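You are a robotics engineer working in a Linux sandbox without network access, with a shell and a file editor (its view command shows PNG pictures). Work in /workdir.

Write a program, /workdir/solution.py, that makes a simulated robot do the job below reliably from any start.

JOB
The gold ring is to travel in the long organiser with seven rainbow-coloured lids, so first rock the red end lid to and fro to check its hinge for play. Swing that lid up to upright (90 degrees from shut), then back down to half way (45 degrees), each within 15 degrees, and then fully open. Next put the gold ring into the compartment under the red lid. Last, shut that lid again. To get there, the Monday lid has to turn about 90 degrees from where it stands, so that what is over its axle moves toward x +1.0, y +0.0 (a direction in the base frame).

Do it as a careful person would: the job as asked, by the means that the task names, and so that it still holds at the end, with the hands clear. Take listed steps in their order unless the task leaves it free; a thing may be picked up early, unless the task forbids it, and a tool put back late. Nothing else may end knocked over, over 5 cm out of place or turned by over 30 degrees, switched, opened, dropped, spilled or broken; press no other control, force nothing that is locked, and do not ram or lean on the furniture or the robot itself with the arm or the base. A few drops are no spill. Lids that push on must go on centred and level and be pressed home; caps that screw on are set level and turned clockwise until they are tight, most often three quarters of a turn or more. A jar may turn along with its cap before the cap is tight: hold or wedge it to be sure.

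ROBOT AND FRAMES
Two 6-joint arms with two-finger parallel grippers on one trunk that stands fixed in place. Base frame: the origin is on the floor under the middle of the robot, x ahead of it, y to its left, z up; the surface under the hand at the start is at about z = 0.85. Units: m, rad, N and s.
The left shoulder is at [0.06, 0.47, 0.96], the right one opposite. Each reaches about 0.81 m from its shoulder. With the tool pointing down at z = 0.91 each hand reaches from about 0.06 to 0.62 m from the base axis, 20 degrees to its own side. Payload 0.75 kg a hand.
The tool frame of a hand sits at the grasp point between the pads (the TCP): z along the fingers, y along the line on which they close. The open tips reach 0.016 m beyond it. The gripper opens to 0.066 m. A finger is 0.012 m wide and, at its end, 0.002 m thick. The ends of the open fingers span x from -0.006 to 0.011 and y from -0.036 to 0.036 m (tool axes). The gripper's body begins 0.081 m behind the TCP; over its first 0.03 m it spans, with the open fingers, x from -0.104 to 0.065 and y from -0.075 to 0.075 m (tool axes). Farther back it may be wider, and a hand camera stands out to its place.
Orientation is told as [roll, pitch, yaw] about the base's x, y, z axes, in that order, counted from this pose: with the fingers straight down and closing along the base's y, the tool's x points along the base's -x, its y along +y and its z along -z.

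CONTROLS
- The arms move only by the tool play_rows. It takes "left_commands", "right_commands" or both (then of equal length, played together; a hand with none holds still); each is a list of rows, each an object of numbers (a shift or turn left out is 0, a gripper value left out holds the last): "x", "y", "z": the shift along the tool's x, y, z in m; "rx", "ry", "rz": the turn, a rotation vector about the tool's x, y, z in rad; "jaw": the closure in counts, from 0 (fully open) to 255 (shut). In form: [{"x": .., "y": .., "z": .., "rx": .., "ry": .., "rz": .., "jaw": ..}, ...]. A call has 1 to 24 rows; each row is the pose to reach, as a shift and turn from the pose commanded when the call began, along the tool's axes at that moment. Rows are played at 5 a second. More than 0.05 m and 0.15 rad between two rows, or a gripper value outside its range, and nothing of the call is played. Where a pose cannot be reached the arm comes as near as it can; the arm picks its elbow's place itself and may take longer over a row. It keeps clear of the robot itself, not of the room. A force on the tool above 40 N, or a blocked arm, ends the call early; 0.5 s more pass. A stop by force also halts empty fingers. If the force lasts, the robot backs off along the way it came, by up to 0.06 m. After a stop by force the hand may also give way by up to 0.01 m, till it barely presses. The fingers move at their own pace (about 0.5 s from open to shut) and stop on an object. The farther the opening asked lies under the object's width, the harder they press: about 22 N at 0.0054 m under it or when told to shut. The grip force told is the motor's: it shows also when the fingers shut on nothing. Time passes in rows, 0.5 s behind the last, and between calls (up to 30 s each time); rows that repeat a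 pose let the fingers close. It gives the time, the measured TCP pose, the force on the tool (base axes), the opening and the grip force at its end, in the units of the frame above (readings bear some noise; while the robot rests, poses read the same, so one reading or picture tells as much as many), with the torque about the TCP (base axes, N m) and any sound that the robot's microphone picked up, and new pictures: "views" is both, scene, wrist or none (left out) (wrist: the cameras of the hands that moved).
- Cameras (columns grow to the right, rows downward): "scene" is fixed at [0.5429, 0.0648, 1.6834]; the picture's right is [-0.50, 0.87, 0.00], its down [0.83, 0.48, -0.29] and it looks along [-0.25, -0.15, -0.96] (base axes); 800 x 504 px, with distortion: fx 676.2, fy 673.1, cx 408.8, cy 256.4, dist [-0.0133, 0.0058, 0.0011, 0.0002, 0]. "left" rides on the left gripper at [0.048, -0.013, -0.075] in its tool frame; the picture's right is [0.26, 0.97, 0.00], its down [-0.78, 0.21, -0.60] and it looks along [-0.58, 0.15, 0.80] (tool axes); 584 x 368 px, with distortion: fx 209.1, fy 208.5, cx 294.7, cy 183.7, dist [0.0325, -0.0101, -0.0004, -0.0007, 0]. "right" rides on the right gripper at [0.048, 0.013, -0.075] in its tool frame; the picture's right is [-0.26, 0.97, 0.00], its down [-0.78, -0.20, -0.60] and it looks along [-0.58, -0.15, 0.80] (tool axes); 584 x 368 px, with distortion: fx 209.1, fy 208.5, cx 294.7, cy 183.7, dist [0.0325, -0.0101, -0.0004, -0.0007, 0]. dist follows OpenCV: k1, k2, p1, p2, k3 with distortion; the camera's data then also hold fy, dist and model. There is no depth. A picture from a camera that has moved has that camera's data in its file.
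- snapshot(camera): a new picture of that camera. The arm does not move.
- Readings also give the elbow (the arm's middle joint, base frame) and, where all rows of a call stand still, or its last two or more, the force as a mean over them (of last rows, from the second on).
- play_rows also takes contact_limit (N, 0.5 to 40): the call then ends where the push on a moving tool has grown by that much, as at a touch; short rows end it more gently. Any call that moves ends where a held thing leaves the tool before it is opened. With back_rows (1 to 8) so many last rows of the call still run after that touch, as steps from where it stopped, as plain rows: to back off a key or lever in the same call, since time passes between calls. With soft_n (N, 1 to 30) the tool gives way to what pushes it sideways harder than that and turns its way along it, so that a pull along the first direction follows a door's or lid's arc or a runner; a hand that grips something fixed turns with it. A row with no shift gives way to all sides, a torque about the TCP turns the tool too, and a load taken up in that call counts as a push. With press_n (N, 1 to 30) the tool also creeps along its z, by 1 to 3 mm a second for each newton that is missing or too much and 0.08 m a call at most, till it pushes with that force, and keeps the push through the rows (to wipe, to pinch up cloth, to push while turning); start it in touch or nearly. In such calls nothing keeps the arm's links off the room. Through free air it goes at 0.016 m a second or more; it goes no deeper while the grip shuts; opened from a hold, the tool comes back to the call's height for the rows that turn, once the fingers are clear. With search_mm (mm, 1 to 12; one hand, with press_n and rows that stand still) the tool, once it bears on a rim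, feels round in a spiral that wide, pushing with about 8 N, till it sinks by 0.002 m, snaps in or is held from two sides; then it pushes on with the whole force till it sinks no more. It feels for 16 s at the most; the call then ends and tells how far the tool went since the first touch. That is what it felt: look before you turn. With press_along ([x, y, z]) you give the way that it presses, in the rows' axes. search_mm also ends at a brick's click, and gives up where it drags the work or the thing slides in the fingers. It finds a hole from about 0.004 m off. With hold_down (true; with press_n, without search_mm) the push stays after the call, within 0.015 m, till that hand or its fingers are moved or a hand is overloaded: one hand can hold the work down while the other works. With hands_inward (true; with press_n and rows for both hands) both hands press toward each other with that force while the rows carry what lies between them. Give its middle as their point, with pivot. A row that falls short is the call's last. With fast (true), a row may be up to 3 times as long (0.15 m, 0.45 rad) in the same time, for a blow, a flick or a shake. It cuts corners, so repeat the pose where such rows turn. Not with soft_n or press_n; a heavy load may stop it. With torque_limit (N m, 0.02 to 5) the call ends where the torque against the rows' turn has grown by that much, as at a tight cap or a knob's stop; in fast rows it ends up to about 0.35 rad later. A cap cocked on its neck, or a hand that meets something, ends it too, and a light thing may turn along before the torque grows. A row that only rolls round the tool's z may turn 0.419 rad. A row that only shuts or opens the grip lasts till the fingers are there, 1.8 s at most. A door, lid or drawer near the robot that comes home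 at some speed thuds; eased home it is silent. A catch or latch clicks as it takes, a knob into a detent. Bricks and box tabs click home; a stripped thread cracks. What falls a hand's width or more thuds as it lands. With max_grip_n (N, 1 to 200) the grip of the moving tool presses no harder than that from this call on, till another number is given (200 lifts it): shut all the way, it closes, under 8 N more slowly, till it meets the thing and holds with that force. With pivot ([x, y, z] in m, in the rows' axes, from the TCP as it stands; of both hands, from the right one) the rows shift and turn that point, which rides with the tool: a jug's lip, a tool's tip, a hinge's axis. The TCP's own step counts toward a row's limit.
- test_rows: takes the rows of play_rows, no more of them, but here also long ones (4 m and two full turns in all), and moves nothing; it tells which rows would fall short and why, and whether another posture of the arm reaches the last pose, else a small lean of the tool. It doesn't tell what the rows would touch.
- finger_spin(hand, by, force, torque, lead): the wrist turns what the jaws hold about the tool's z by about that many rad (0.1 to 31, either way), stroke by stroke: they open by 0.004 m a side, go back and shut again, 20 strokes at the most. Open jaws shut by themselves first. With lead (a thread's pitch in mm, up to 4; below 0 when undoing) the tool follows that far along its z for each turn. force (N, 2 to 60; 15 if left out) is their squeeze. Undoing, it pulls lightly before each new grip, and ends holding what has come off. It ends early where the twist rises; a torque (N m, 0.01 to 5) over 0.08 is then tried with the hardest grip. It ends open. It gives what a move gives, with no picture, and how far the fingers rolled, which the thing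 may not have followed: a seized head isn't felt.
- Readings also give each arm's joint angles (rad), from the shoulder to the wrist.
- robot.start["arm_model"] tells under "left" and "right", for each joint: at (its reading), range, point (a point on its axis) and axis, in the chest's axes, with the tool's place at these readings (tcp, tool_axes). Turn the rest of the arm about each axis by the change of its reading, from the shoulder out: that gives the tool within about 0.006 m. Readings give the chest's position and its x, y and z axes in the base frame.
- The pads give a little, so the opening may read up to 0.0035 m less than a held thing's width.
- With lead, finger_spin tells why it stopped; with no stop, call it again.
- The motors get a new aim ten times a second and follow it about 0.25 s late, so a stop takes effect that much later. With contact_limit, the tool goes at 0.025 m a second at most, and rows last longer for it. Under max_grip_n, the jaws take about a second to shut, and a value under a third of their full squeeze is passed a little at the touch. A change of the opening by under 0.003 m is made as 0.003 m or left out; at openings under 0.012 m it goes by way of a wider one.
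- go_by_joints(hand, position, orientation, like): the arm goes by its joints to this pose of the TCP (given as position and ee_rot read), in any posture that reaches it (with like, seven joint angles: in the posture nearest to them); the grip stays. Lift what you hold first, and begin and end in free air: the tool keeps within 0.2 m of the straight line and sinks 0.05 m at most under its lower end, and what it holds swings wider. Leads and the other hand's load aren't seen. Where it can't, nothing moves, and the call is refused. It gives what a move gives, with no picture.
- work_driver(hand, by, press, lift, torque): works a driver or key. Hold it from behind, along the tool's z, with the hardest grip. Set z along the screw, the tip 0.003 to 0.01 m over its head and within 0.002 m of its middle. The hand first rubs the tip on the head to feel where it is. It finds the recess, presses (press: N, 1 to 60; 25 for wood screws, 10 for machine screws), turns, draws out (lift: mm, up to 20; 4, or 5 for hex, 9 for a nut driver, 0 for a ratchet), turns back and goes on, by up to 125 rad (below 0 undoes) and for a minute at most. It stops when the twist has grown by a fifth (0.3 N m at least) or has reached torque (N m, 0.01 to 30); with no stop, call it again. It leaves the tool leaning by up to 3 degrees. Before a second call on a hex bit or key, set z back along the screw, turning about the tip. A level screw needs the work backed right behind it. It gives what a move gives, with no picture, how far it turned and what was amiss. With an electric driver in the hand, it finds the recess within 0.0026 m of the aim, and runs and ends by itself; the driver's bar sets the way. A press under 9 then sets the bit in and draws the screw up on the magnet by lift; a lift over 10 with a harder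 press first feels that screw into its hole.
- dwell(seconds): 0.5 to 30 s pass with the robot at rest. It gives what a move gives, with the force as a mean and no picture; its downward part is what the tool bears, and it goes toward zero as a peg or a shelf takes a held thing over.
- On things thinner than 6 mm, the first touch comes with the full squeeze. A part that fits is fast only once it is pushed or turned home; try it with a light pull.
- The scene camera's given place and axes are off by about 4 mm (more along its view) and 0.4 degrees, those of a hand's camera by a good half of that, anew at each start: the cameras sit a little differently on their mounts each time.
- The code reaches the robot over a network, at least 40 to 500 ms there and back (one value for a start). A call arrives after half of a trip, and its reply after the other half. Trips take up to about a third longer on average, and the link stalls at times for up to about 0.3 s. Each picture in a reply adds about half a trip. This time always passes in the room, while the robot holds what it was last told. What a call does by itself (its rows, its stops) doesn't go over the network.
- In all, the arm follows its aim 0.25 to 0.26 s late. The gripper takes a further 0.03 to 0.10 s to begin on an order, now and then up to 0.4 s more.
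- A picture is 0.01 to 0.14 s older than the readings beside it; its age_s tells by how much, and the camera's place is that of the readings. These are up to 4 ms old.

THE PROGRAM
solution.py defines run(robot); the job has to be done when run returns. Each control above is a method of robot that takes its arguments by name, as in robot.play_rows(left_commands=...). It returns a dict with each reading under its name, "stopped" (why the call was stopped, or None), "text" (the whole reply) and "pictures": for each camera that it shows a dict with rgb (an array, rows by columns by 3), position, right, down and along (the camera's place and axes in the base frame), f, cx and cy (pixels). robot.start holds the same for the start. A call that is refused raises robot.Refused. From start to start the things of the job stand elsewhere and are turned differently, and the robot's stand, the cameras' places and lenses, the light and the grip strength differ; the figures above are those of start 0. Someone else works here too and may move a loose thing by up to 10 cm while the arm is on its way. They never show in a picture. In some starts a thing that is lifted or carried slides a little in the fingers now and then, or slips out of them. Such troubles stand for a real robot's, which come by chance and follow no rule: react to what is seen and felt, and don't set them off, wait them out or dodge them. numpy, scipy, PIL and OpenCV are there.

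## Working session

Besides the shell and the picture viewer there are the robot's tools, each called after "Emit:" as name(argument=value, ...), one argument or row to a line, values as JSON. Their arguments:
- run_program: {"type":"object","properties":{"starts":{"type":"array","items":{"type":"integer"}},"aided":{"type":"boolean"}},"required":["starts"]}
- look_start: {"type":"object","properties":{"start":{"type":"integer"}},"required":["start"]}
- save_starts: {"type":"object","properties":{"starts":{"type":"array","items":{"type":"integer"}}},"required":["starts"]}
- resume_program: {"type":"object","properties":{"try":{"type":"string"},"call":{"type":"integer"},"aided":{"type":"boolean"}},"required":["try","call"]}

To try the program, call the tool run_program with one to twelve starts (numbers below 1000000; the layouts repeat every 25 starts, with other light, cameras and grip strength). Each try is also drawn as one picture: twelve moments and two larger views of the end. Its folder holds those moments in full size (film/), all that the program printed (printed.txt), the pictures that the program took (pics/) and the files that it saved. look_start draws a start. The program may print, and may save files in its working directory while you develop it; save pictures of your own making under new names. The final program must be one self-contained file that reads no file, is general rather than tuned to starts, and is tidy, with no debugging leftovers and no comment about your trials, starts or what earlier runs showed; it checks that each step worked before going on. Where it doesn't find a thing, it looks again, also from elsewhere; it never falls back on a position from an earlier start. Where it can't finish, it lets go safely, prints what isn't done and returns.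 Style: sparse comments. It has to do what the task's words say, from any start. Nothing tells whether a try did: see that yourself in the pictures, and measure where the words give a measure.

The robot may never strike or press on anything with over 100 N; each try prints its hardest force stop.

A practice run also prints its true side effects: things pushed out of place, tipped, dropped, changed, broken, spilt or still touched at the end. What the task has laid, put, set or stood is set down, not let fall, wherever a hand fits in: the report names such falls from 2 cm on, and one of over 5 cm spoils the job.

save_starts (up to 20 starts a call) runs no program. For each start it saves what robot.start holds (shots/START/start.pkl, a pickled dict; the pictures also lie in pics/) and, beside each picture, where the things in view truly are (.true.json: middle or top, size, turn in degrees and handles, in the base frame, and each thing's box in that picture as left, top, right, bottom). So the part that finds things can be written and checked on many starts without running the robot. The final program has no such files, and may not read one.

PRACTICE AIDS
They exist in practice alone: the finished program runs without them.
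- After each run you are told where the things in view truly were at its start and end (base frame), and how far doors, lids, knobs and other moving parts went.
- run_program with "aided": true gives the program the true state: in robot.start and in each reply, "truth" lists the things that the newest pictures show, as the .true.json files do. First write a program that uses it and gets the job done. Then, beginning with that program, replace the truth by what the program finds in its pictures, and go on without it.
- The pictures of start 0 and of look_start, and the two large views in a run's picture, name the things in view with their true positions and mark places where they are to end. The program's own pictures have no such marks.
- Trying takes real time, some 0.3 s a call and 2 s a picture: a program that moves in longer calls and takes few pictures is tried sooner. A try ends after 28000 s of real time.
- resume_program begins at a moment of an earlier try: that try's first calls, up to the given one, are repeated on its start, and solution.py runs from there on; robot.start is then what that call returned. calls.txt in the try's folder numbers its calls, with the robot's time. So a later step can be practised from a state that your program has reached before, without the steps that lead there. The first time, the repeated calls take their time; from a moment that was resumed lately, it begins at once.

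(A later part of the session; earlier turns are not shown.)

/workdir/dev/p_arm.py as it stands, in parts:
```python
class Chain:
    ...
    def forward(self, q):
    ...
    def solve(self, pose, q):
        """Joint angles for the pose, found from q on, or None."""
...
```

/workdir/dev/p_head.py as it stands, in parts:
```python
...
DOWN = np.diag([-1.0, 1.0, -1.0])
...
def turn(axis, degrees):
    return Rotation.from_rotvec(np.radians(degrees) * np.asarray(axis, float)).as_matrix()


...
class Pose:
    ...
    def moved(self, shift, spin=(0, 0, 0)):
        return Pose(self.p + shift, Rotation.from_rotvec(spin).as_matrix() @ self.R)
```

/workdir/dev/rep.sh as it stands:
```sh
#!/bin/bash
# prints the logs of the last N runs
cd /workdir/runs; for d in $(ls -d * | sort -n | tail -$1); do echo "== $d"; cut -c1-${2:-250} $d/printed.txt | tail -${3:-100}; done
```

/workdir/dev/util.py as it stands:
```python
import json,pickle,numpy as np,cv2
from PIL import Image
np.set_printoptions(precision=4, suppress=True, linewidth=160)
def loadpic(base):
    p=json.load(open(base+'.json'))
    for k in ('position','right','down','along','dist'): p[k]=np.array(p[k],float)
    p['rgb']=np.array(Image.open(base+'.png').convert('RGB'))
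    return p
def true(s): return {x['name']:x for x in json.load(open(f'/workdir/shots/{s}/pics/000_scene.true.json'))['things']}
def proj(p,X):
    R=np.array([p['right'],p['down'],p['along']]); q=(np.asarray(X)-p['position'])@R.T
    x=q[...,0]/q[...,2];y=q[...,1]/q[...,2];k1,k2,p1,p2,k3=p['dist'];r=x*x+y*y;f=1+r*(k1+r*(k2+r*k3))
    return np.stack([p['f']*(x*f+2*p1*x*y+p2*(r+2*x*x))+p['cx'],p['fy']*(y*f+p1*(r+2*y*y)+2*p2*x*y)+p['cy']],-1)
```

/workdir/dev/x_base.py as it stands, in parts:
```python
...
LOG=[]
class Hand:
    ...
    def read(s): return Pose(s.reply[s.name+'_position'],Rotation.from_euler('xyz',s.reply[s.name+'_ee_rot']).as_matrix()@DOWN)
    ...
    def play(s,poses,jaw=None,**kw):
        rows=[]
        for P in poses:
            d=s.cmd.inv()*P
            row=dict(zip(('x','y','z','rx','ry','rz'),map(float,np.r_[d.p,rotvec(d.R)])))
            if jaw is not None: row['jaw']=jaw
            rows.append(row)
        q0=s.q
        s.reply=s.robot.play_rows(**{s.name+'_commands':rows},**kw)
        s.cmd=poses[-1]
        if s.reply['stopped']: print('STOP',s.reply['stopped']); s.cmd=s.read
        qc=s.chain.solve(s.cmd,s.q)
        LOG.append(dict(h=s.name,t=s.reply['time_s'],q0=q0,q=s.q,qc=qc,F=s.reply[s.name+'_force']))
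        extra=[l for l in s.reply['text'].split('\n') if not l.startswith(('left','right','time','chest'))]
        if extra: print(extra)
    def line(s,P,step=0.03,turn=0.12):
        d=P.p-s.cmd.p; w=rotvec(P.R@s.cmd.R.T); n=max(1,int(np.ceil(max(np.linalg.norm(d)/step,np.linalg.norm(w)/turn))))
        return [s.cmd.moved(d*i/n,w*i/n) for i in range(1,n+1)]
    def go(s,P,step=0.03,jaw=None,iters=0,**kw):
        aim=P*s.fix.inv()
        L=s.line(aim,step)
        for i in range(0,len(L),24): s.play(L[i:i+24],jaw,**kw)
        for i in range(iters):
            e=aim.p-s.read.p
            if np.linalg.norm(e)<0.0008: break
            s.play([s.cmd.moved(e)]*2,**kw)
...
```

View /workdir/pics/v.png

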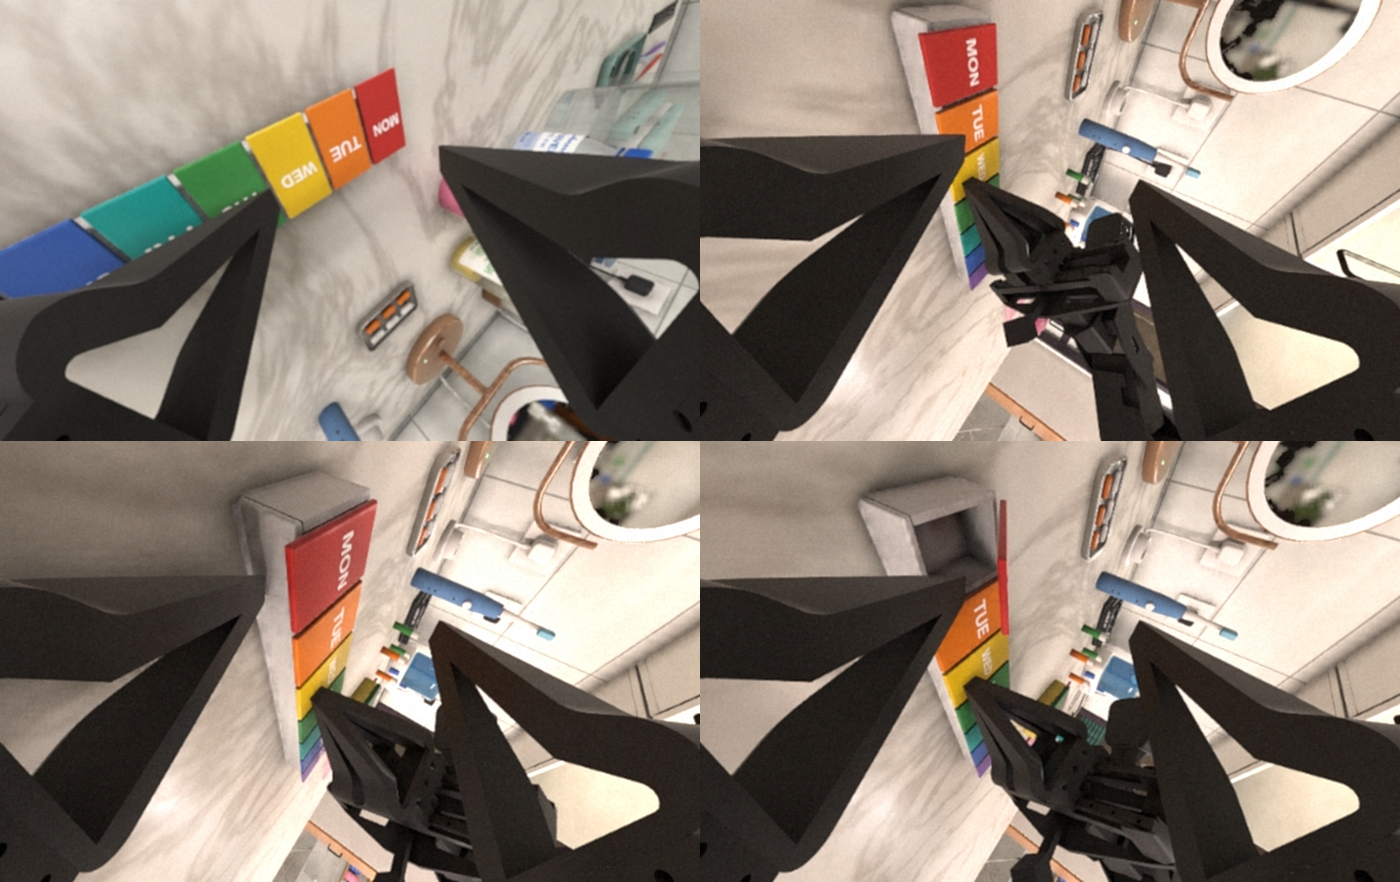

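```bash
cd /workdir/dev; python3 - <<'E'
from util import *
for s in range(25):
    t=true(s); c=np.array(t['weekly pill organiser']['centre']); r=t.get('gold ring')
    comp=c+[0,0.104,0]
    def rho(p): return np.round([np.hypot(p[0]-.06,p[1]-.47),np.hypot(p[0]-.06,p[1]+.47)],3)
    print(s,c[:2],'comp',rho(comp),'ring',r and r['centre'],r and rho(r['centre']),r and np.round((np.array(r['centre'])-c-[0.0228,0.104,0])[:2]*1e3),r and r['size'],r and r['yaw'])
st=pickle.load(open('/workdir/shots/0/start.pkl','rb'))
print(st['arm_model']['right'])
E
```

```text
0 [ 0.48 -0.14] comp [0.658 0.604] ring [0.465, 0.117, 0.853] [0.537 0.713] [-38. 153.] [0.022, 0.021, 0.006] 36.0
1 [ 0.48 -0.14] comp [0.658 0.604] ring [0.454, 0.111, 0.853] [0.533 0.702] [-49. 147.] [0.022, 0.021, 0.006] 169.0
2 [ 0.53 -0.14] comp [0.691 0.64 ] ring [0.426, 0.054, 0.853] [0.554 0.639] [-127.   90.] [0.022, 0.021, 0.006] -67.0
3 [ 0.53 -0.14] comp [0.691 0.64 ] ring [0.348, -0.086, 0.853] [0.626 0.48 ] [-205.  -50.] [0.022, 0.021, 0.006] 65.0
4 [ 0.48 -0.14] comp [0.658 0.604] ring [0.3, -0.036, 0.853] [0.56  0.496] [-203.    0.] [0.022, 0.021, 0.006] 22.0
5 [ 0.48 -0.14] comp [0.658 0.604] ring [0.384, 0.015, 0.853] [0.559 0.583] [-119.   51.] [0.022, 0.021, 0.006] -107.0
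6 [ 0.43 -0.19] comp [0.668 0.533] ring [0.48, -0.049, 0.853] [0.668 0.595] [27. 37.] [0.022, 0.021, 0.006] 118.0
7 [ 0.48 -0.14] comp [0.658 0.604] ring [0.31, -0.05, 0.853] [0.577 0.489] [-193.  -14.] [0.022, 0.021, 0.006] -75.0
8 [ 0.48 -0.09] comp [0.62  0.641] ring [0.409, 0.124, 0.853] [0.491 0.689] [-94. 110.] [0.022, 0.021, 0.006] -98.0
9 [ 0.48 -0.14] comp [0.658 0.604] ring [0.425, 0.129, 0.853] [0.5   0.701] [-78. 165.] [0.022, 0.021, 0.006] 107.0
10 [ 0.53 -0.14] comp [0.691 0.64 ] ring [0.358, -0.117, 0.853] [0.658 0.462] [-195.  -81.] [0.022, 0.021, 0.006] -150.0
11 [ 0.48 -0.19] comp [0.697 0.569] ring [0.384, -0.096, 0.853] [0.652 0.495] [-119.  -10.] [0.022, 0.021, 0.006] -163.0
12 [ 0.48 -0.19] comp [0.697 0.569] ring [0.421, -0.072, 0.853] [0.651 0.537] [-82.  14.] [0.022, 0.021, 0.006] -28.0
13 [ 0.53 -0.14] comp [0.691 0.64 ] ring [0.368, -0.011, 0.853] [0.571 0.553] [-185.   25.] [0.022, 0.021, 0.006] 109.0
14 [ 0.48 -0.09] comp [0.62  0.641] ring [0.312, 0.002, 0.853] [0.532 0.535] [-191.  -12.] [0.022, 0.021, 0.006] -9.0
15 [ 0.53 -0.14] comp [0.691 0.64 ] ring [0.477, -0.009, 0.853] [0.635 0.622] [-76.  27.] [0.022, 0.021, 0.006] 62.0
16 [ 0.48 -0.09] comp [0.62  0.641] ring [0.458, 0.077, 0.853] [0.559 0.676] [-45.  63.] [0.022, 0.021, 0.006] -62.0
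17 [ 0.53 -0.09] comp [0.655 0.675] ring [0.523, 0.136, 0.853] [0.571 0.763] [-30. 122.] [0.022, 0.021, 0.006] -21.0
18 [ 0.48 -0.14] comp [0.658 0.604] ring [0.346, -0.13, 0.853] [0.665 0.444] [-157.  -94.] [0.022, 0.021, 0.006] 153.0
19 [ 0.43 -0.09] comp [0.587 0.609] ring [0.318, 0.017, 0.853] [0.521 0.551] [-135.    3.] [0.022, 0.021, 0.006] -172.0
20 [ 0.43 -0.14] comp [0.627 0.57 ] ring [0.352, 0.014, 0.853] [0.541 0.565] [-101.   50.] [0.022, 0.021, 0.006] 68.0
21 [ 0.43 -0.19] comp [0.668 0.533] ring [0.319, -0.088, 0.853] [0.615 0.462] [-134.   -2.] [0.022, 0.021, 0.006] -134.0
22 [ 0.48 -0.09] comp [0.62  0.641] ring [0.315, 0.027, 0.853] [0.511 0.559] [-188.   13.] [0.022, 0.021, 0.006] 115.0
23 [ 0.43 -0.09] comp [0.587 0.609] ring [0.323, -0.003, 0.853] [0.541 0.536] [-130.  -17.] [0.022, 0.021, 0.006] 34.0
24 [ 0.53 -0.19] comp [0.728 0.607] ring [0.449, -0.098, 0.853] [0.688 0.538] [-104.  -12.] [0.022, 0.021, 0.006] -45.0
{'at': [1.04929, 0.27192, 0.0, 1.05715, 0.00175, 1.82439, 1.04859], 'range': [[-3.05433, 3.05433], [-1.81514, 1.22173], [0.0, 0.0], [0.03491, 3.10669], [-3.05433, 3.05433], [-1.8326, 2.19911], [-3.05433, 3.05433]], 'point': [[0.06, -0.47, -0.0481], [0.06, -0.47, 0.0], [0.06, -0.47, 0.0], [0.1287, -0.3504, 0.273], [0.2254, -0.182, 0.3209], [0.2738, -0.0978, 0.3448], [0.273, -0.0988, 0.2401]], 'axis': [[0.0, 0.0, 1.0], [-0.8671, 0.4982, 0.0], [0.0, 0.0, 0.0], [-0.8671, 0.4982, 0.0], [0.4837, 0.8419, 0.2394], [-0.8673, 0.4978, 0.0017], [-0.0074, -0.0094, -0.9999]], 'slides': [False, False, False, False, False, False, False], 'tcp': [0.2724, -0.0997, 0.1451], 'tool_axes': [[-1.0, -0.0004, 0.0066], [-0.0005, 1.0, -0.0093], [-0.0066, -0.0094, -0.9999]]}
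```

```bash
cd /workdir/dev; cat > e7.py <<'E'
def run(robot):
    L=Hand(robot,'left'); Rr=Hand(robot,'right')
    Rr.go(Pose([0.25,-0.33,1.08],DOWN))
    R=turn(Z,-45)@turn(Y,-25)@DOWN
    P=Pose([0.40,-0.06,0.93],R)
    L.go(P.moved([0,0,0.04]))
    def watch(name,n=5):
        qc=L.chain.solve(L.cmd,L.q); t0=L.reply['time_s']
        print(name)
        for i in range(n):
            print('  t %.1f'%(L.reply['time_s']-t0),'read-cmd',np.round((L.read.p-L.cmd.p)*1e3,1),'cmd-q',np.round((qc-L.q)*1e3).astype(int),L.reply['left_force'][2])
            if i<n-1: L.reply=robot.dwell(seconds=[0.5,1,3,8][i])
    L.go(P); watch('down fast')
    L.go(P.moved([0,0,0.04])); watch('up fast')
    L.go(P,step=0.003); watch('down slow')
    L.go(P.moved([0,0,0.04]),step=0.003); watch('up slow',3)
    L.go(P.moved([0.03,0,0.04])); watch('+x',4)
    L.go(P.moved([0.0,0,0.04])); watch('-x',4)
    L.go(P.moved([0.0,0.03,0.04])); watch('+y',4)
    L.go(P.moved([0.0,0,0.04])); watch('-y',4)
E
cat p_head.py p_vision.py p_arm.py x_base.py e7.py > ../solution.py
```

```text
(no output)
```

Emit:
run_program(
  starts=[0],
  aided=true,
)

```text
start 0: the program ran to its end; ended at 95 s after 36 calls; force stops 0; side effects: none; picture: runs/011_start0/film.png
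truly, at the start (base frame, m): Monday lid middle [0.477, -0.036, 0.876], turned to -0.0 degrees (shut 0.0, open 120.0); gold ring middle [0.465, 0.117, 0.853], turned 36.0 degrees; Monday compartment top [0.48, -0.036, 0.853], turned -90.0 degrees; Wednesday lid middle [0.477, -0.105, 0.876], turned to -0.0 degrees (shut 0.0, open 120.0); Tuesday lid middle [0.477, -0.071, 0.876], turned to -0.0 degrees (shut 0.0, open 120.0); Thursday lid middle [0.477, -0.14, 0.876], turned to -0.0 degrees (shut 0.0, open 120.0); Friday lid middle [0.477, -0.175, 0.876], turned to -0.0 degrees (shut 0.0, open 120.0); weekly pill organiser middle [0.48, -0.14, 0.862], turned -90.0 degrees; Saturday lid middle [0.477, -0.209, 0.876], turned to -0.0 degrees (shut 0.0, open 120.0); Sunday lid middle [0.477, -0.244, 0.876], turned to -0.0 degrees (shut 0.0, open 120.0); travel bottle cap middle [0.61, 0.18, 0.968], turned -80.0 degrees; mixing cup middle [0.6, 0.07, 0.885], turned -90.0 degrees; travel bottle middle [0.61, 0.18, 0.911], turned -80.0 degrees; hand wash bottle pump middle [0.715, 0.08, 1.009], slid to -0.0 (shut 0.0, open 0.012)
truly, at the end (base frame, m): Monday lid middle [0.477, -0.036, 0.876], turned to -0.0 degrees (shut 0.0, open 120.0); gold ring middle [0.465, 0.117, 0.853], turned 36.0 degrees; Monday compartment top [0.48, -0.036, 0.853], turned -90.0 degrees; Tuesday lid middle [0.477, -0.071, 0.876], turned to -0.0 degrees (shut 0.0, open 120.0); Wednesday lid middle [0.477, -0.105, 0.876], turned to -0.0 degrees (shut 0.0, open 120.0); Thursday lid middle [0.477, -0.14, 0.876], turned to -0.0 degrees (shut 0.0, open 120.0); weekly pill organiser middle [0.48, -0.14, 0.862], turned -90.0 degrees; Friday lid middle [0.477, -0.175, 0.876], turned to -0.0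 degrees (shut 0.0, open 120.0); Saturday lid middle [0.477, -0.209, 0.876], turned to -0.0 degrees (shut 0.0, open 120.0); Sunday lid middle [0.477, -0.244, 0.876], turned to -0.0 degrees (shut 0.0, open 120.0); mixing cup middle [0.6, 0.07, 0.885], turned -90.0 degrees; vitamin caplet middle [0.693, -0.07, 0.857], turned -90.0 degrees; vitamin caplet middle [0.693, -0.045, 0.857], turned -90.0 degrees; vitamin caplet middle [0.693, -0.095, 0.857], turned -90.0 degrees; travel bottle cap middle [0.61, 0.18, 0.968], turned -80.0 degrees; travel bottle middle [0.61, 0.18, 0.911], turned -80.0 degrees
truly, parts that move: Monday lid turns from 0 (shut) to 120 (open) degrees: -0 at the start, -0 to -0 on the way, -0 at the end; Wednesday lid turns from 0 (shut) to 120 (open) degrees: -0 at the start, -0 to -0 on the way, -0 at the end; Tuesday lid turns from 0 (shut) to 120 (open) degrees: -0 at the start, -0 to -0 on the way, -0 at the end; Thursday lid turns from 0 (shut) to 120 (open) degrees: -0 at the start, -0 to -0 on the way, -0 at the end; Friday lid turns from 0 (shut) to 120 (open) degrees: -0 at the start, -0 to -0 on the way, -0 at the end; Saturday lid turns from 0 (shut) to 120 (open) degrees: -0 at the start, -0 to -0 on the way, -0 at the end; Sunday lid turns from 0 (shut) to 120 (open) degrees: -0 at the start, -0 to -0 on the way, -0 at the end; hand wash bottle pump slides from 0 (shut) to 12 (open) mm: -0 at the start, -0 to -0 on the way, -0 at the end
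down fast
  t 0.0 read-cmd [-1.2 -1.4  7.2] cmd-q [-2  9  6 -6 -6  0] 6.4
  t 1.2 read-cmd [-1.3 -1.2  5.9] cmd-q [-2  9  5 -6 -3  0] 6.6
  t 3.0 read-cmd [-1.1 -1.1  5.4] cmd-q [ 0  7  3 -6 -3  0] 5.7
  t 6.8 read-cmd [-0.8 -0.7  3.9] cmd-q [ 0  7  1 -6 -1  0] 4.2
  t 15.5 read-cmd [-0.5 -0.2  1.7] cmd-q [ 0  4 -1 -6 -1 -1] 2.0
up fast
  t 0.0 read-cmd [-0.4  1.  -5.6] cmd-q [  0  -2 -10  -2   5  -5] -7.8
  t 1.2 read-cmd [-0.5  0.8 -4.4] cmd-q [ 2 -2 -7 -2  3 -4] -6.2
  t 3.0 read-cmd [-0.3  0.7 -4. ] cmd-q [ 2 -2 -5 -2  1 -4] -5.0
  t 6.7 read-cmd [ 0.2  0.5 -3.2] cmd-q [ 2 -4 -3 -2  1 -4] -4.1
  t 15.5 read-cmd [ 0.6  0.5 -2.8] cmd-q [ 2 -4 -1 -4 -1 -4] -1.2
down slow
  t 0.0 read-cmd [ 0.3 -0.2  3.6] cmd-q [ 2  2 10 -7 -8  2] 5.5
  t 1.3 read-cmd [0.3 0.  3.1] cmd-q [ 2  2  8 -7 -8  2] 6.2
  t 3.0 read-cmd [0.4 0.1 2.7] cmd-q [ 2  2  8 -7 -6  2] 4.9
  t 6.8 read-cmd [0.2 0.3 1.4] cmd-q [ 2  0  6 -7 -6  2] 3.1
  t 15.5 read-cmd [0.5 0.7 0. ] cmd-q [ 3 -2  3 -6 -5  2] 1.5
up slow
  t 0.0 read-cmd [ 1.4  0.7 -2.4] cmd-q [ 3 -8  9 -2 -8 -4] -7.5
  t 1.3 read-cmd [ 1.5  0.5 -2. ] cmd-q [ 3 -8  9 -2 -8 -4] -6.8
  t 3.0 read-cmd [ 1.6  0.4 -1.6] cmd-q [ 3 -8 11 -2 -8 -4] -5.9
+x
  t 0.0 read-cmd [-1.3 -0.3  2.4] cmd-q [-2  3  2 -2 -4 -7] -7.1
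  t 1.2 read-cmd [-0.9 -0.7  2.8] cmd-q [-2  1  7 -2 -6 -7] -6.9
  t 3.0 read-cmd [-0.8 -0.7  2.9] cmd-q [-2  1  9 -2 -6 -7] -5.5
  t 6.8 read-cmd [-0.7 -0.9  3. ] cmd-q [ 0  0 11 -2 -7 -7] -3.7
-x
  t 0.0 read-cmd [  0.3  -0.2 -21.8] cmd-q [  2 -39   9  -7  -6   0] 3.3
  t 1.3 read-cmd [  0.1   0.2 -22.4] cmd-q [  2 -37   6  -6  -4   0] 3.0
  t 3.1 read-cmd [  0.    0.2 -22. ] cmd-q [  2 -37   4  -6  -4   0] 3.1
  t 6.9 read-cmd [ -0.3   0.2 -21.1] cmd-q [  2 -34   2  -6  -4   0] 0.8
+y
  t 0.0 read-cmd [ -0.5  -1.5 -20. ] cmd-q [ -1 -37  10  -1  -5  -6] 2.0
  t 1.3 read-cmd [ -1.3   0.2 -20.4] cmd-q [ -1 -32  -3  -3   0  -6] 1.6
  t 3.1 read-cmd [ -1.3   0.3 -20.1] cmd-q [ -1 -30  -3  -3   0  -6] 1.7
  t 6.8 read-cmd [ -1.3   0.2 -19.4] cmd-q [ -1 -29  -6  -3   0  -6] -0.6
-y
  t 0.0 read-cmd [-1.8  3.5  1.5] cmd-q [  2  25 -42  -6  19  -2] -5.9
  t 1.2 read-cmd [-1.4  2.5  1.5] cmd-q [  2  20 -31  -6  15  -4] -6.3
  t 3.0 read-cmd [-1.3  2.3  1.6] cmd-q [  2  18 -29  -6  13  -4] -4.4
  t 6.8 read-cmd [-1.3  2.   1.6] cmd-q [  2  18 -28  -4  13  -4] -3.5
```

```bash
cd /workdir; dev/rep.sh 1
```

```text
== 011_start0
down fast
  t 0.0 read-cmd [-1.2 -1.4  7.2] cmd-q [-2  9  6 -6 -6  0] 6.4
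  t 1.2 read-cmd [-1.3 -1.2  5.9] cmd-q [-2  9  5 -6 -3  0] 6.6
  t 3.0 read-cmd [-1.1 -1.1  5.4] cmd-q [ 0  7  3 -6 -3  0] 5.7
  t 6.8 read-cmd [-0.8 -0.7  3.9] cmd-q [ 0  7  1 -6 -1  0] 4.2
  t 15.5 read-cmd [-0.5 -0.2  1.7] cmd-q [ 0  4 -1 -6 -1 -1] 2.0
up fast
  t 0.0 read-cmd [-0.4  1.  -5.6] cmd-q [  0  -2 -10  -2   5  -5] -7.8
  t 1.2 read-cmd [-0.5  0.8 -4.4] cmd-q [ 2 -2 -7 -2  3 -4] -6.2
  t 3.0 read-cmd [-0.3  0.7 -4. ] cmd-q [ 2 -2 -5 -2  1 -4] -5.0
  t 6.7 read-cmd [ 0.2  0.5 -3.2] cmd-q [ 2 -4 -3 -2  1 -4] -4.1
  t 15.5 read-cmd [ 0.6  0.5 -2.8] cmd-q [ 2 -4 -1 -4 -1 -4] -1.2
down slow
  t 0.0 read-cmd [ 0.3 -0.2  3.6] cmd-q [ 2  2 10 -7 -8  2] 5.5
  t 1.3 read-cmd [0.3 0.  3.1] cmd-q [ 2  2  8 -7 -8  2] 6.2
  t 3.0 read-cmd [0.4 0.1 2.7] cmd-q [ 2  2  8 -7 -6  2] 4.9
  t 6.8 read-cmd [0.2 0.3 1.4] cmd-q [ 2  0  6 -7 -6  2] 3.1
  t 15.5 read-cmd [0.5 0.7 0. ] cmd-q [ 3 -2  3 -6 -5  2] 1.5
up slow
  t 0.0 read-cmd [ 1.4  0.7 -2.4] cmd-q [ 3 -8  9 -2 -8 -4] -7.5
  t 1.3 read-cmd [ 1.5  0.5 -2. ] cmd-q [ 3 -8  9 -2 -8 -4] -6.8
  t 3.0 read-cmd [ 1.6  0.4 -1.6] cmd-q [ 3 -8 11 -2 -8 -4] -5.9
+x
  t 0.0 read-cmd [-1.3 -0.3  2.4] cmd-q [-2  3  2 -2 -4 -7] -7.1
  t 1.2 read-cmd [-0.9 -0.7  2.8] cmd-q [-2  1  7 -2 -6 -7] -6.9
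  t 3.0 read-cmd [-0.8 -0.7  2.9] cmd-q [-2  1  9 -2 -6 -7] -5.5
  t 6.8 read-cmd [-0.7 -0.9  3. ] cmd-q [ 0  0 11 -2 -7 -7] -3.7
-x
  t 0.0 read-cmd [  0.3  -0.2 -21.8] cmd-q [  2 -39   9  -7  -6   0] 3.3
  t 1.3 read-cmd [  0.1   0.2 -22.4] cmd-q [  2 -37   6  -6  -4   0] 3.0
  t 3.1 read-cmd [  0.    0.2 -22. ] cmd-q [  2 -37   4  -6  -4   0] 3.1
  t 6.9 read-cmd [ -0.3   0.2 -21.1] cmd-q [  2 -34   2  -6  -4   0] 0.8
+y
  t 0.0 read-cmd [ -0.5  -1.5 -20. ] cmd-q [ -1 -37  10  -1  -5  -6] 2.0
  t 1.3 read-cmd [ -1.3   0.2 -20.4] cmd-q [ -1 -32  -3  -3   0  -6] 1.6
  t 3.1 read-cmd [ -1.3   0.3 -20.1] cmd-q [ -1 -30  -3  -3   0  -6] 1.7
  t 6.8 read-cmd [ -1.3   0.2 -19.4] cmd-q [ -1 -29  -6  -3   0  -6] -0.6
-y
  t 0.0 read-cmd [-1.8  3.5  1.5] cmd-q [  2  25 -42  -6  19  -2] -5.9
  t 1.2 read-cmd [-1.4  2.5  1.5] cmd-q [  2  20 -31  -6  15  -4] -6.3
  t 3.0 read-cmd [-1.3  2.3  1.6] cmd-q [  2  18 -29  -6  13  -4] -4.4
  t 6.8 read-cmd [-1.3  2.   1.6] cmd-q [  2  18 -28  -4  13  -4] -3.5
```

```bash
cd /workdir/dev; python3 - <<'E'
s=open('x_base.py').read()
s=s.replace("F=s.reply[s.name+'_force']))","F=s.reply[s.name+'_force'],M=s.reply[s.name+'_torque'],J=s.chain.forward(s.q)[1],cmd=s.cmd.p,read=s.read.p,n=len(rows)))")
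open('x_base.py','w').write(s)
E
cat > e7.py <<'E'
def run(robot):
    L=Hand(robot,'left'); Rr=Hand(robot,'right')
    Rr.go(Pose([0.25,-0.33,1.08],DOWN))
    R=turn(Z,-45)@turn(Y,-25)@DOWN
    P=Pose([0.42,-0.03,0.95],R)
    L.go(P)
    for d in (X,-X,-X,X,Y,-Y,-Y,Y,Z,-Z,-Z,Z):
        L.play(L.line(L.cmd.moved(d*0.03),0.01))
    for d in (X,-X,Z,-Z):
        for i in range(10): L.play([L.cmd.moved(d*0.003)])
    for i in range(3): L.play([L.cmd])
    rng=np.random.default_rng(0)
    for i in range(40):
        L.play(L.line(P.moved(rng.uniform(-1,1,3)*0.025),rng.choice([0.004,0.01,0.03])))
    pickle.dump(LOG,open('log.pkl','wb'))
E
cat p_head.py p_vision.py p_arm.py x_base.py e7.py > ../solution.py
```

```text
(no output)
```

Emit:
run_program(
  starts=[0],
  aided=true,
)

```text
start 0: the program ran to its end; ended at 133 s after 97 calls; force stops 0; side effects: none; picture: runs/012_start0/film.png
truly, at the start (base frame, m): Monday lid middle [0.477, -0.036, 0.876], turned to -0.0 degrees (shut 0.0, open 120.0); gold ring middle [0.465, 0.117, 0.853], turned 36.0 degrees; Monday compartment top [0.48, -0.036, 0.853], turned -90.0 degrees; Wednesday lid middle [0.477, -0.105, 0.876], turned to -0.0 degrees (shut 0.0, open 120.0); Tuesday lid middle [0.477, -0.071, 0.876], turned to -0.0 degrees (shut 0.0, open 120.0); Thursday lid middle [0.477, -0.14, 0.876], turned to -0.0 degrees (shut 0.0, open 120.0); Friday lid middle [0.477, -0.175, 0.876], turned to -0.0 degrees (shut 0.0, open 120.0); weekly pill organiser middle [0.48, -0.14, 0.862], turned -90.0 degrees; Saturday lid middle [0.477, -0.209, 0.876], turned to -0.0 degrees (shut 0.0, open 120.0); Sunday lid middle [0.477, -0.244, 0.876], turned to -0.0 degrees (shut 0.0, open 120.0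); travel bottle cap middle [0.61, 0.18, 0.968], turned -80.0 degrees; mixing cup middle [0.6, 0.07, 0.885], turned -90.0 degrees; travel bottle middle [0.61, 0.18, 0.911], turned -80.0 degrees; hand wash bottle pump middle [0.715, 0.08, 1.009], slid to -0.0 (shut 0.0, open 0.012)
truly, at the end (base frame, m): Monday lid middle [0.477, -0.036, 0.876], turned to -0.0 degrees (shut 0.0, open 120.0); gold ring middle [0.465, 0.117, 0.853], turned 36.0 degrees; Monday compartment top [0.48, -0.036, 0.853], turned -90.0 degrees; Tuesday lid middle [0.477, -0.071, 0.876], turned to -0.0 degrees (shut 0.0, open 120.0); Wednesday lid middle [0.477, -0.105, 0.876], turned to -0.0 degrees (shut 0.0, open 120.0); Thursday lid middle [0.477, -0.14, 0.876], turned to -0.0 degrees (shut 0.0, open 120.0); weekly pill organiser middle [0.48, -0.14, 0.862], turned -90.0 degrees; Friday lid middle [0.477, -0.175, 0.876], turned to -0.0 degrees (shut 0.0, open 120.0); mixing cup middle [0.6, 0.07, 0.885], turned -90.0 degrees; Saturday lid middle [0.477, -0.209, 0.876], turned to -0.0 degrees (shut 0.0, open 120.0); Sunday lid middle [0.477, -0.244, 0.876], turned to -0.0 degrees (shut 0.0, open 120.0); travel bottle middle [0.61, 0.18, 0.911], turned -80.0 degrees; travel bottle cap middle [0.61, 0.18, 0.968], turned -80.0 degrees; vitamin caplet middle [0.693, -0.045, 0.857], turned -90.0 degrees; vitamin caplet middle [0.693, -0.07, 0.857], turned -90.0 degrees; vitamin caplet middle [0.693, -0.095, 0.857], turned -90.0 degrees
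truly, parts that move: Monday lid turns from 0 (shut) to 120 (open) degrees: -0 at the start, -0 to -0 on the way, -0 at the end; Wednesday lid turns from 0 (shut) to 120 (open) degrees: -0 at the start, -0 to -0 on the way, -0 at the end; Tuesday lid turns from 0 (shut) to 120 (open) degrees: -0 at the start, -0 to -0 on the way, -0 at the end; Thursday lid turns from 0 (shut) to 120 (open) degrees: -0 at the start, -0 to -0 on the way, -0 at the end; Friday lid turns from 0 (shut) to 120 (open) degrees: -0 at the start, -0 to -0 on the way, -0 at the end; Saturday lid turns from 0 (shut) to 120 (open) degrees: -0 at the start, -0 to -0 on the way, -0 at the end; Sunday lid turns from 0 (shut) to 120 (open) degrees: -0 at the start, -0 to -0 on the way, -0 at the end; hand wash bottle pump slides from 0 (shut) to 12 (open) mm: -0 at the start, -0 to -0 on the way, -0 at the end
```

```bash
cd /workdir; python3 - <<'E'
import pickle,numpy as np
np.set_printoptions(precision=1,suppress=True,linewidth=200)
L=[l for l in pickle.load(open('runs/012_start0/log.pkl','rb')) if l['h']=='left']
for a,b in zip(L[:-1],L[1:]):
    tau=-b['J'].T@np.r_[b['F'],b['M']]
    f=lambda v:' '.join('%4d'%x for x in np.round(v))
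    print(b['n'],'|',f((b['cmd']-a['cmd'])*1e3),'| err',f((b['read']-b['cmd'])*1e3),'| dqc',f((b['qc']-a['qc'])[[0,1,2,4]]*1e3),'| qc-q',f((b['qc']-b['q'])[[0,1,2,4]]*1e3),'| tau',tau[[0,1,2,4]])
E
```

```text
3 |   30    0    0 | err   -2    1    1 | dqc  -45   88 -159   67 | qc-q   -3   11  -19    8 | tau [ 0.3 -3.3 -7.3 -5.5]
4 |  -30    0    0 | err    0    1  -20 | dqc   45  -88  159  -67 | qc-q    2  -37    9   -9 | tau [-0.1  2.   7.2  5.4]
4 |  -30    0    0 | err    0    1  -18 | dqc   48  -71  124  -49 | qc-q    1  -34    8  -10 | tau [-0.3  1.1  6.6  4.8]
4 |   30    0    0 | err   -2    1    4 | dqc  -48   71 -124   48 | qc-q   -4   10   -8   -1 | tau [ 0.2 -3.  -6.9 -4.7]
3 |    0   30    0 | err   -3   -1  -18 | dqc  -33 -103  181  -80 | qc-q   -7  -32    2   -6 | tau [-0.3  0.8  6.1  4.4]
3 |    0  -30    0 | err   -3    1    3 | dqc   33  104 -181   80 | qc-q   -2   15  -19    5 | tau [ 0.4 -2.7 -6.6 -4.6]
3 |    0  -30    0 | err   -1    1    4 | dqc   30  133 -242  111 | qc-q   -1    9   -5   -2 | tau [ 0.8 -3.7 -7.3 -5.7]
3 |    0   30    0 | err   -2    0  -19 | dqc  -30 -133  242 -111 | qc-q   -4  -35    5   -8 | tau [-0.5  1.3  6.8  5.4]
4 |    0    0   30 | err   -1    1  -24 | dqc    0   -6  -90   95 | qc-q   -2  -35   -8    1 | tau [-0.9 -5.1 -3.1 -0.4]
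4 |    0    0  -30 | err   -1    0  -15 | dqc    0    6   90  -95 | qc-q   -2  -28    7   -8 | tau [-0.6  2.   6.2  4.5]
4 |    0    0  -30 | err   -1    0   -3 | dqc    0   17   70  -87 | qc-q   -2   -9    9  -10 | tau [0.2 2.2 4.2 2.5]
4 |    0    0   30 | err   -1    1  -18 | dqc    0  -17  -70   87 | qc-q   -2  -27   -5    1 | tau [ 0.2 -4.4 -4.1 -1.6]
1 |    3    0    0 | err   -1    1  -13 | dqc   -5    8  -14    6 | qc-q   -2  -19   -5    0 | tau [-0.5 -3.9 -4.4 -2.1]
1 |    3    0    0 | err   -2   -1   -8 | dqc   -5    8  -14    6 | qc-q   -4  -11   -5    1 | tau [-0.3 -3.6 -5.5 -3.3]
1 |    3    0    0 | err   -1    0   -3 | dqc   -5    8  -15    6 | qc-q   -2   -2   -3   -2 | tau [ 0.2 -3.5 -6.3 -4.1]
1 |    3    0    0 | err   -2    0    2 | dqc   -5    8  -15    6 | qc-q   -2    6   -4   -3 | tau [ 0.  -3.  -6.9 -4.9]
1 |    3    0    0 | err   -1    0    4 | dqc   -5    9  -16    7 | qc-q   -2    8   -1   -5 | tau [-0.3 -3.2 -7.2 -5.1]
1 |    3    0    0 | err   -1    0    4 | dqc   -4    9  -16    7 | qc-q   -3    6    0   -5 | tau [ 0.1 -3.2 -7.1 -5.1]
1 |    3    0    0 | err   -2   -1    4 | dqc   -4    9  -17    7 | qc-q   -4    5    1   -5 | tau [ 0.5 -3.1 -7.3 -5.4]
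1 |    3    0    0 | err   -2    0    4 | dqc   -4    9  -17    7 | qc-q   -3    7    1   -5 | tau [ 0.6 -3.6 -7.3 -5.3]
1 |    3    0    0 | err   -2   -1    4 | dqc   -4   10  -18    8 | qc-q   -3    4    5   -7 | tau [ 0.  -3.2 -7.1 -5.4]
1 |    3    0    0 | err   -2   -1    4 | dqc   -4   10  -18    8 | qc-q   -3    7    1   -4 | tau [-0.3 -3.2 -7.  -5.3]
1 |   -3    0    0 | err    1   -1    4 | dqc    4  -10   18   -8 | qc-q    2   -4   19  -12 | tau [0.6 3.3 3.4 1.7]
1 |   -3    0    0 | err    1    1   -5 | dqc    4  -10   18   -8 | qc-q    2  -13   12  -13 | tau [-0.4  3.1  5.1  3.4]
1 |   -3    0    0 | err    1    0   -9 | dqc    4   -9   17   -7 | qc-q    1  -21   16  -15 | tau [0.2 2.6 5.5 4. ]
1 |   -3    0    0 | err    0    0  -13 | dqc    4   -9   16   -7 | qc-q    1  -31   18  -15 | tau [0.  1.9 6.  4.7]
1 |   -3    0    0 | err    0    0  -17 | dqc    4   -9   16   -7 | qc-q    0  -39   21  -17 | tau [0.3 1.9 6.8 5.4]
1 |   -3    0    0 | err    0    0  -20 | dqc    5   -9   16   -7 | qc-q    1  -41   14  -12 | tau [-0.7  1.3  7.   5.8]
1 |   -3    0    0 | err    1    0  -20 | dqc    5   -8   15   -6 | qc-q    0  -42   20  -16 | tau [-0.1  1.7  7.1  5.6]
1 |   -3    0    0 | err    1    1  -20 | dqc    5   -8   15   -6 | qc-q    1  -40   16  -13 | tau [0.1 2.2 7.5 5.7]
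1 |   -3    0    0 | err    1    0  -20 | dqc    5   -8   14   -6 | qc-q    3  -43   21  -17 | tau [0.1 1.6 7.1 5.6]
1 |   -3    0    0 | err    0    0  -20 | dqc    5   -8   14   -6 | qc-q    2  -41   14  -13 | tau [-0.3  1.6  7.2  5.6]
1 |    0    0    3 | err    0    1  -23 | dqc    0   -1   -8    9 | qc-q    0  -40    3   -4 | tau [ 0.2 -3.9 -1.   1. ]
1 |    0    0    3 | err   -1    2  -25 | dqc    0   -1   -8    9 | qc-q    0  -39   -2   -3 | tau [-0.3 -4.7 -2.8 -0.3]
1 |    0    0    3 | err   -1    1  -24 | dqc    0   -1   -8    9 | qc-q    0  -40    1   -4 | tau [ 0.1 -5.1 -3.1 -0.4]
1 |    0    0    3 | err    0    1  -23 | dqc    0   -1   -9    9 | qc-q    0  -38    2   -6 | tau [ 0.5 -4.7 -3.  -0.5]
1 |    0    0    3 | err    0    1  -24 | dqc    0   -1   -9    9 | qc-q    0  -39    4   -6 | tau [-0.5 -5.1 -3.1 -0.5]
1 |    0    0    3 | err    0    0  -23 | dqc    0   -1   -9   10 | qc-q    0  -40    3   -6 | tau [ 0.1 -3.8 -1.5  0.6]
1 |    0    0    3 | err    0    0  -22 | dqc    0    0   -9   10 | qc-q    0  -39    6   -8 | tau [ 0.1 -5.3 -3.5 -0.7]
1 |    0    0    3 | err    0    0  -22 | dqc    0    0  -10   10 | qc-q    0  -39    5   -7 | tau [ 0.  -4.4 -2.1  0.2]
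1 |    0    0    3 | err    0    0  -21 | dqc    0    0  -10   10 | qc-q    0  -39    7   -7 | tau [ 0.2 -4.7 -3.4 -0.9]
1 |    0    0    3 | err    0    0  -22 | dqc    0    0  -10   10 | qc-q    0  -37    3   -4 | tau [-0.7 -5.4 -3.7 -0.8]
1 |    0    0   -3 | err    1    0  -18 | dqc    0    0   10  -10 | qc-q    0  -37   14  -11 | tau [0.1 1.3 6.  5. ]
1 |    0    0   -3 | err    1   -1  -17 | dqc    0    0   10  -10 | qc-q    0  -37   16  -14 | tau [-0.8  1.6  6.6  5.4]
1 |    0    0   -3 | err    0    0  -17 | dqc    0    0   10  -10 | qc-q    0  -35   15  -13 | tau [-0.3  2.3  7.   5.4]
1 |    0    0   -3 | err    0    0  -18 | dqc    0    0    9  -10 | qc-q    0  -35   12  -13 | tau [-0.9  1.6  6.9  5.6]
1 |    0    0   -3 | err    0    0  -15 | dqc    0    1    9  -10 | qc-q    0  -34   16  -15 | tau [-0.4  1.7  6.5  5.1]
1 |    0    0   -3 | err    0    0  -17 | dqc    0    1    9   -9 | qc-q    0  -31   11  -13 | tau [-0.6  1.7  6.7  5.2]
1 |    0    0   -3 | err    0    0  -15 | dqc    0    1    9   -9 | qc-q    0  -31   11  -11 | tau [-0.3  1.8  6.6  5.1]
1 |    0    0   -3 | err    0    0  -14 | dqc    0    1    8   -9 | qc-q    0  -30   14  -13 | tau [-1.   1.9  6.3  4.7]
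1 |    0    0   -3 | err    0    0  -12 | dqc    0    1    8   -9 | qc-q    0  -28   15  -14 | tau [-0.2  1.7  5.9  4.5]
1 |    0    0   -3 | err    0    0  -12 | dqc    0    1    8   -9 | qc-q    0  -27   11  -11 | tau [-0.3  1.6  5.7  4.3]
1 |    0    0    0 | err    0    0  -13 | dqc    0    0    0    0 | qc-q    0  -27    9   -9 | tau [0.2 1.6 5.6 4.1]
1 |    0    0    0 | err    0    0  -13 | dqc    0    0    0    0 | qc-q    0  -27    7   -9 | tau [-0.9  1.   5.1  3.9]
1 |    0    0    0 | err    0    0  -13 | dqc    0    0    0    0 | qc-q    0  -25    7   -9 | tau [-0.   0.9  4.5  3.5]
7 |    7  -12  -23 | err   -1    3    4 | dqc    2   74  -56  -17 | qc-q    2   11   -9   -9 | tau [ 0.9 -1.3 -5.4 -4.6]
11 |    9   32   28 | err    1   -3  -19 | dqc  -48 -110  103    3 | qc-q   -4  -42   19   -6 | tau [-1.2  0.3  6.1  5.5]
7 |   -4  -18   16 | err    0    2    4 | dqc   27   55 -153   99 | qc-q    3   12  -11    2 | tau [ 0.9 -2.9 -6.9 -5.1]
2 |  -36   16  -45 | err    0   -1  -15 | dqc   41 -120  362 -238 | qc-q   -2  -37   22  -17 | tau [0.1 0.2 6.  4.4]
17 |   36  -34   41 | err   -1    0    4 | dqc  -21  206 -507  298 | qc-q   -2    5    3   -4 | tau [ 0.9 -4.1 -7.5 -5.9]
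5 |  -21   12  -42 | err   -1    1  -19 | dqc   20 -102  325 -220 | qc-q   -1  -32    7   -8 | tau [-0.3  1.5  7.   5.1]
9 |   -9   12   31 | err    1   -1  -19 | dqc    1  -82   41   41 | qc-q    0  -38    6    1 | tau [-0.8 -1.2  4.   4. ]
3 |   13   16   17 | err   -1   -3  -18 | dqc  -39  -33    1   28 | qc-q   -4  -34    5    3 | tau [-0.8  0.7  6.2  5.2]
1 |   15  -17  -15 | err   -1    0    5 | dqc   -4  106 -135   29 | qc-q   -1    8   -2   -3 | tau [-0.1 -3.4 -7.1 -4.8]
3 |  -28    4   -8 | err    3    0  -18 | dqc   40  -77  162  -81 | qc-q    5  -42   19  -11 | tau [-0.1  0.8  6.4  4.7]
6 |    9  -12   18 | err    1    1    3 | dqc   -2   56 -159  102 | qc-q    2    9   -4    2 | tau [ 0.5 -3.2 -7.  -4.8]
1 |    2    4  -28 | err   -1    1    5 | dqc   -8    1   93  -94 | qc-q   -1    8   -1   -4 | tau [-0.4  3.2  3.4  1.4]
5 |   12  -12    3 | err   -1    0    4 | dqc   -6   73 -142   68 | qc-q   -3   10   -7    3 | tau [ 0.2 -3.2 -7.1 -5. ]
1 |  -18   14  -15 | err    2    0  -18 | dqc   14  -89  210 -120 | qc-q    3  -42   23  -15 | tau [-0.1  0.8  6.3  4.7]
2 |   30    8    8 | err    1    2    0 | dqc  -56   39  -96   52 | qc-q    2    3   -5    1 | tau [ 0.5 -2.9 -5.9 -3.7]
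2 |  -39  -23   -4 | err    1    1   -4 | dqc   84  -11   34  -15 | qc-q    4   -8    5   -7 | tau [-1.   2.2  4.8  2.9]
2 |   20   23    4 | err    1    1  -19 | dqc  -55  -38   53  -21 | qc-q    2  -37    9   -5 | tau [-1.3  0.7  6.5  4.8]
8 |   -2  -30   -7 | err    2    1    2 | dqc   35  107 -168   64 | qc-q    4    7   -5    3 | tau [ 0.9 -2.6 -6.8 -4.9]
2 |    9    5   29 | err    0   -1   -1 | dqc  -19   -6  -86   90 | qc-q    0   -3    3    0 | tau [ 0.  -3.3 -6.5 -4.6]
9 |   18    3  -28 | err   -1    0    6 | dqc  -31   47    9  -58 | qc-q   -2    6    6  -11 | tau [-0.7  0.3 -2.5 -2.8]
4 |  -16   28   17 | err   -1    0  -18 | dqc   -7 -155  222  -68 | qc-q    0  -31    3   -4 | tau [-1.1  0.9  6.3  4.7]
1 |   -6  -25    9 | err    1    3    6 | dqc   37   71 -155   87 | qc-q    4   14   -9    1 | tau [ 0.3 -3.2 -6.8 -4.7]
2 |   25   26   -8 | err    0    0   -8 | dqc  -67  -28   76  -53 | qc-q    1  -17    6  -10 | tau [-0.1  1.5  5.3  3.8]
2 |  -25  -21   16 | err    0    2  -11 | dqc   61    5  -63   63 | qc-q    4  -10  -13    4 | tau [ 0.6 -3.3 -4.2 -2.2]
1 |   -4   10   -4 | err   -2    0  -18 | dqc   -5  -48   96  -49 | qc-q   -1  -31    2   -4 | tau [-1.   1.3  6.7  5.1]
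1 |  -15    0   11 | err    2   -1  -16 | dqc   24  -39   31   10 | qc-q    5  -33    8    2 | tau [-0.5  0.9  6.2  5.2]
14 |   43  -36   -3 | err   -1   -1    4 | dqc  -28  304 -541  234 | qc-q   -3    3    6   -3 | tau [ 0.6 -4.6 -7.2 -6.4]
1 |   -1    7    5 | err   -1   -3  -20 | dqc   -6  -44   66  -22 | qc-q   -6  -43   21  -11 | tau [-1.2  2.8  6.8  6.6]
11 |   -3   34  -25 | err   -1   -1  -19 | dqc  -31 -170  394 -225 | qc-q   -2  -37   12   -8 | tau [-0.9  1.5  7.   5.4]
4 |   -4    5  -11 | err   -1   -1  -19 | dqc    1  -23   77  -54 | qc-q   -1  -36   11   -7 | tau [-0.7  0.7  6.2  4.7]
2 |  -13  -24   33 | err    1    1    3 | dqc   47   43 -188  148 | qc-q    3    5    1    0 | tau [ 0.9 -3.3 -7.  -5.1]
12 |   10    9  -45 | err    0   -3    9 | dqc  -24    9  134 -145 | qc-q   -3    6   17  -11 | tau [-0.3  3.6  2.9  0.8]
12 |   -1  -30   36 | err    0    1    4 | dqc   32  123 -348  227 | qc-q    1   14  -12    4 | tau [ 1.2 -3.9 -7.4 -6.1]
2 |   10    3    4 | err   -1    0    5 | dqc  -18   32  -75   41 | qc-q   -1    8   -1   -1 | tau [ 0.2 -4.3 -7.4 -6.4]
2 |  -43   14  -21 | err    2   -2  -20 | dqc   52 -199  433 -228 | qc-q    3  -50   33  -16 | tau [-0.5  1.6  6.9  5.3]
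1 |   25   -4   -9 | err    0    1    3 | dqc  -34   83 -118   31 | qc-q    1    7   -5    3 | tau [ 0.4 -2.9 -6.9 -5. ]
1 |   16   -2   -6 | err    0    0    3 | dqc  -23   57  -86   26 | qc-q   -1    3    3   -3 | tau [ 0.7 -3.2 -7.2 -5.5]
11 |  -15   16   34 | err    2    0  -19 | dqc    5 -122  107   15 | qc-q    3  -37    9    2 | tau [0.5 0.7 6.2 5.6]
3 |   -1  -13  -20 | err   -1    4    4 | dqc   16   55  -33  -21 | qc-q    3   17  -17   -4 | tau [ 0.7 -2.4 -6.5 -5.3]
2 |    3   34   -2 | err   -1    0  -18 | dqc  -41 -113  209  -99 | qc-q   -2  -32    5   -5 | tau [-0.8  1.   6.1  4.5]
```

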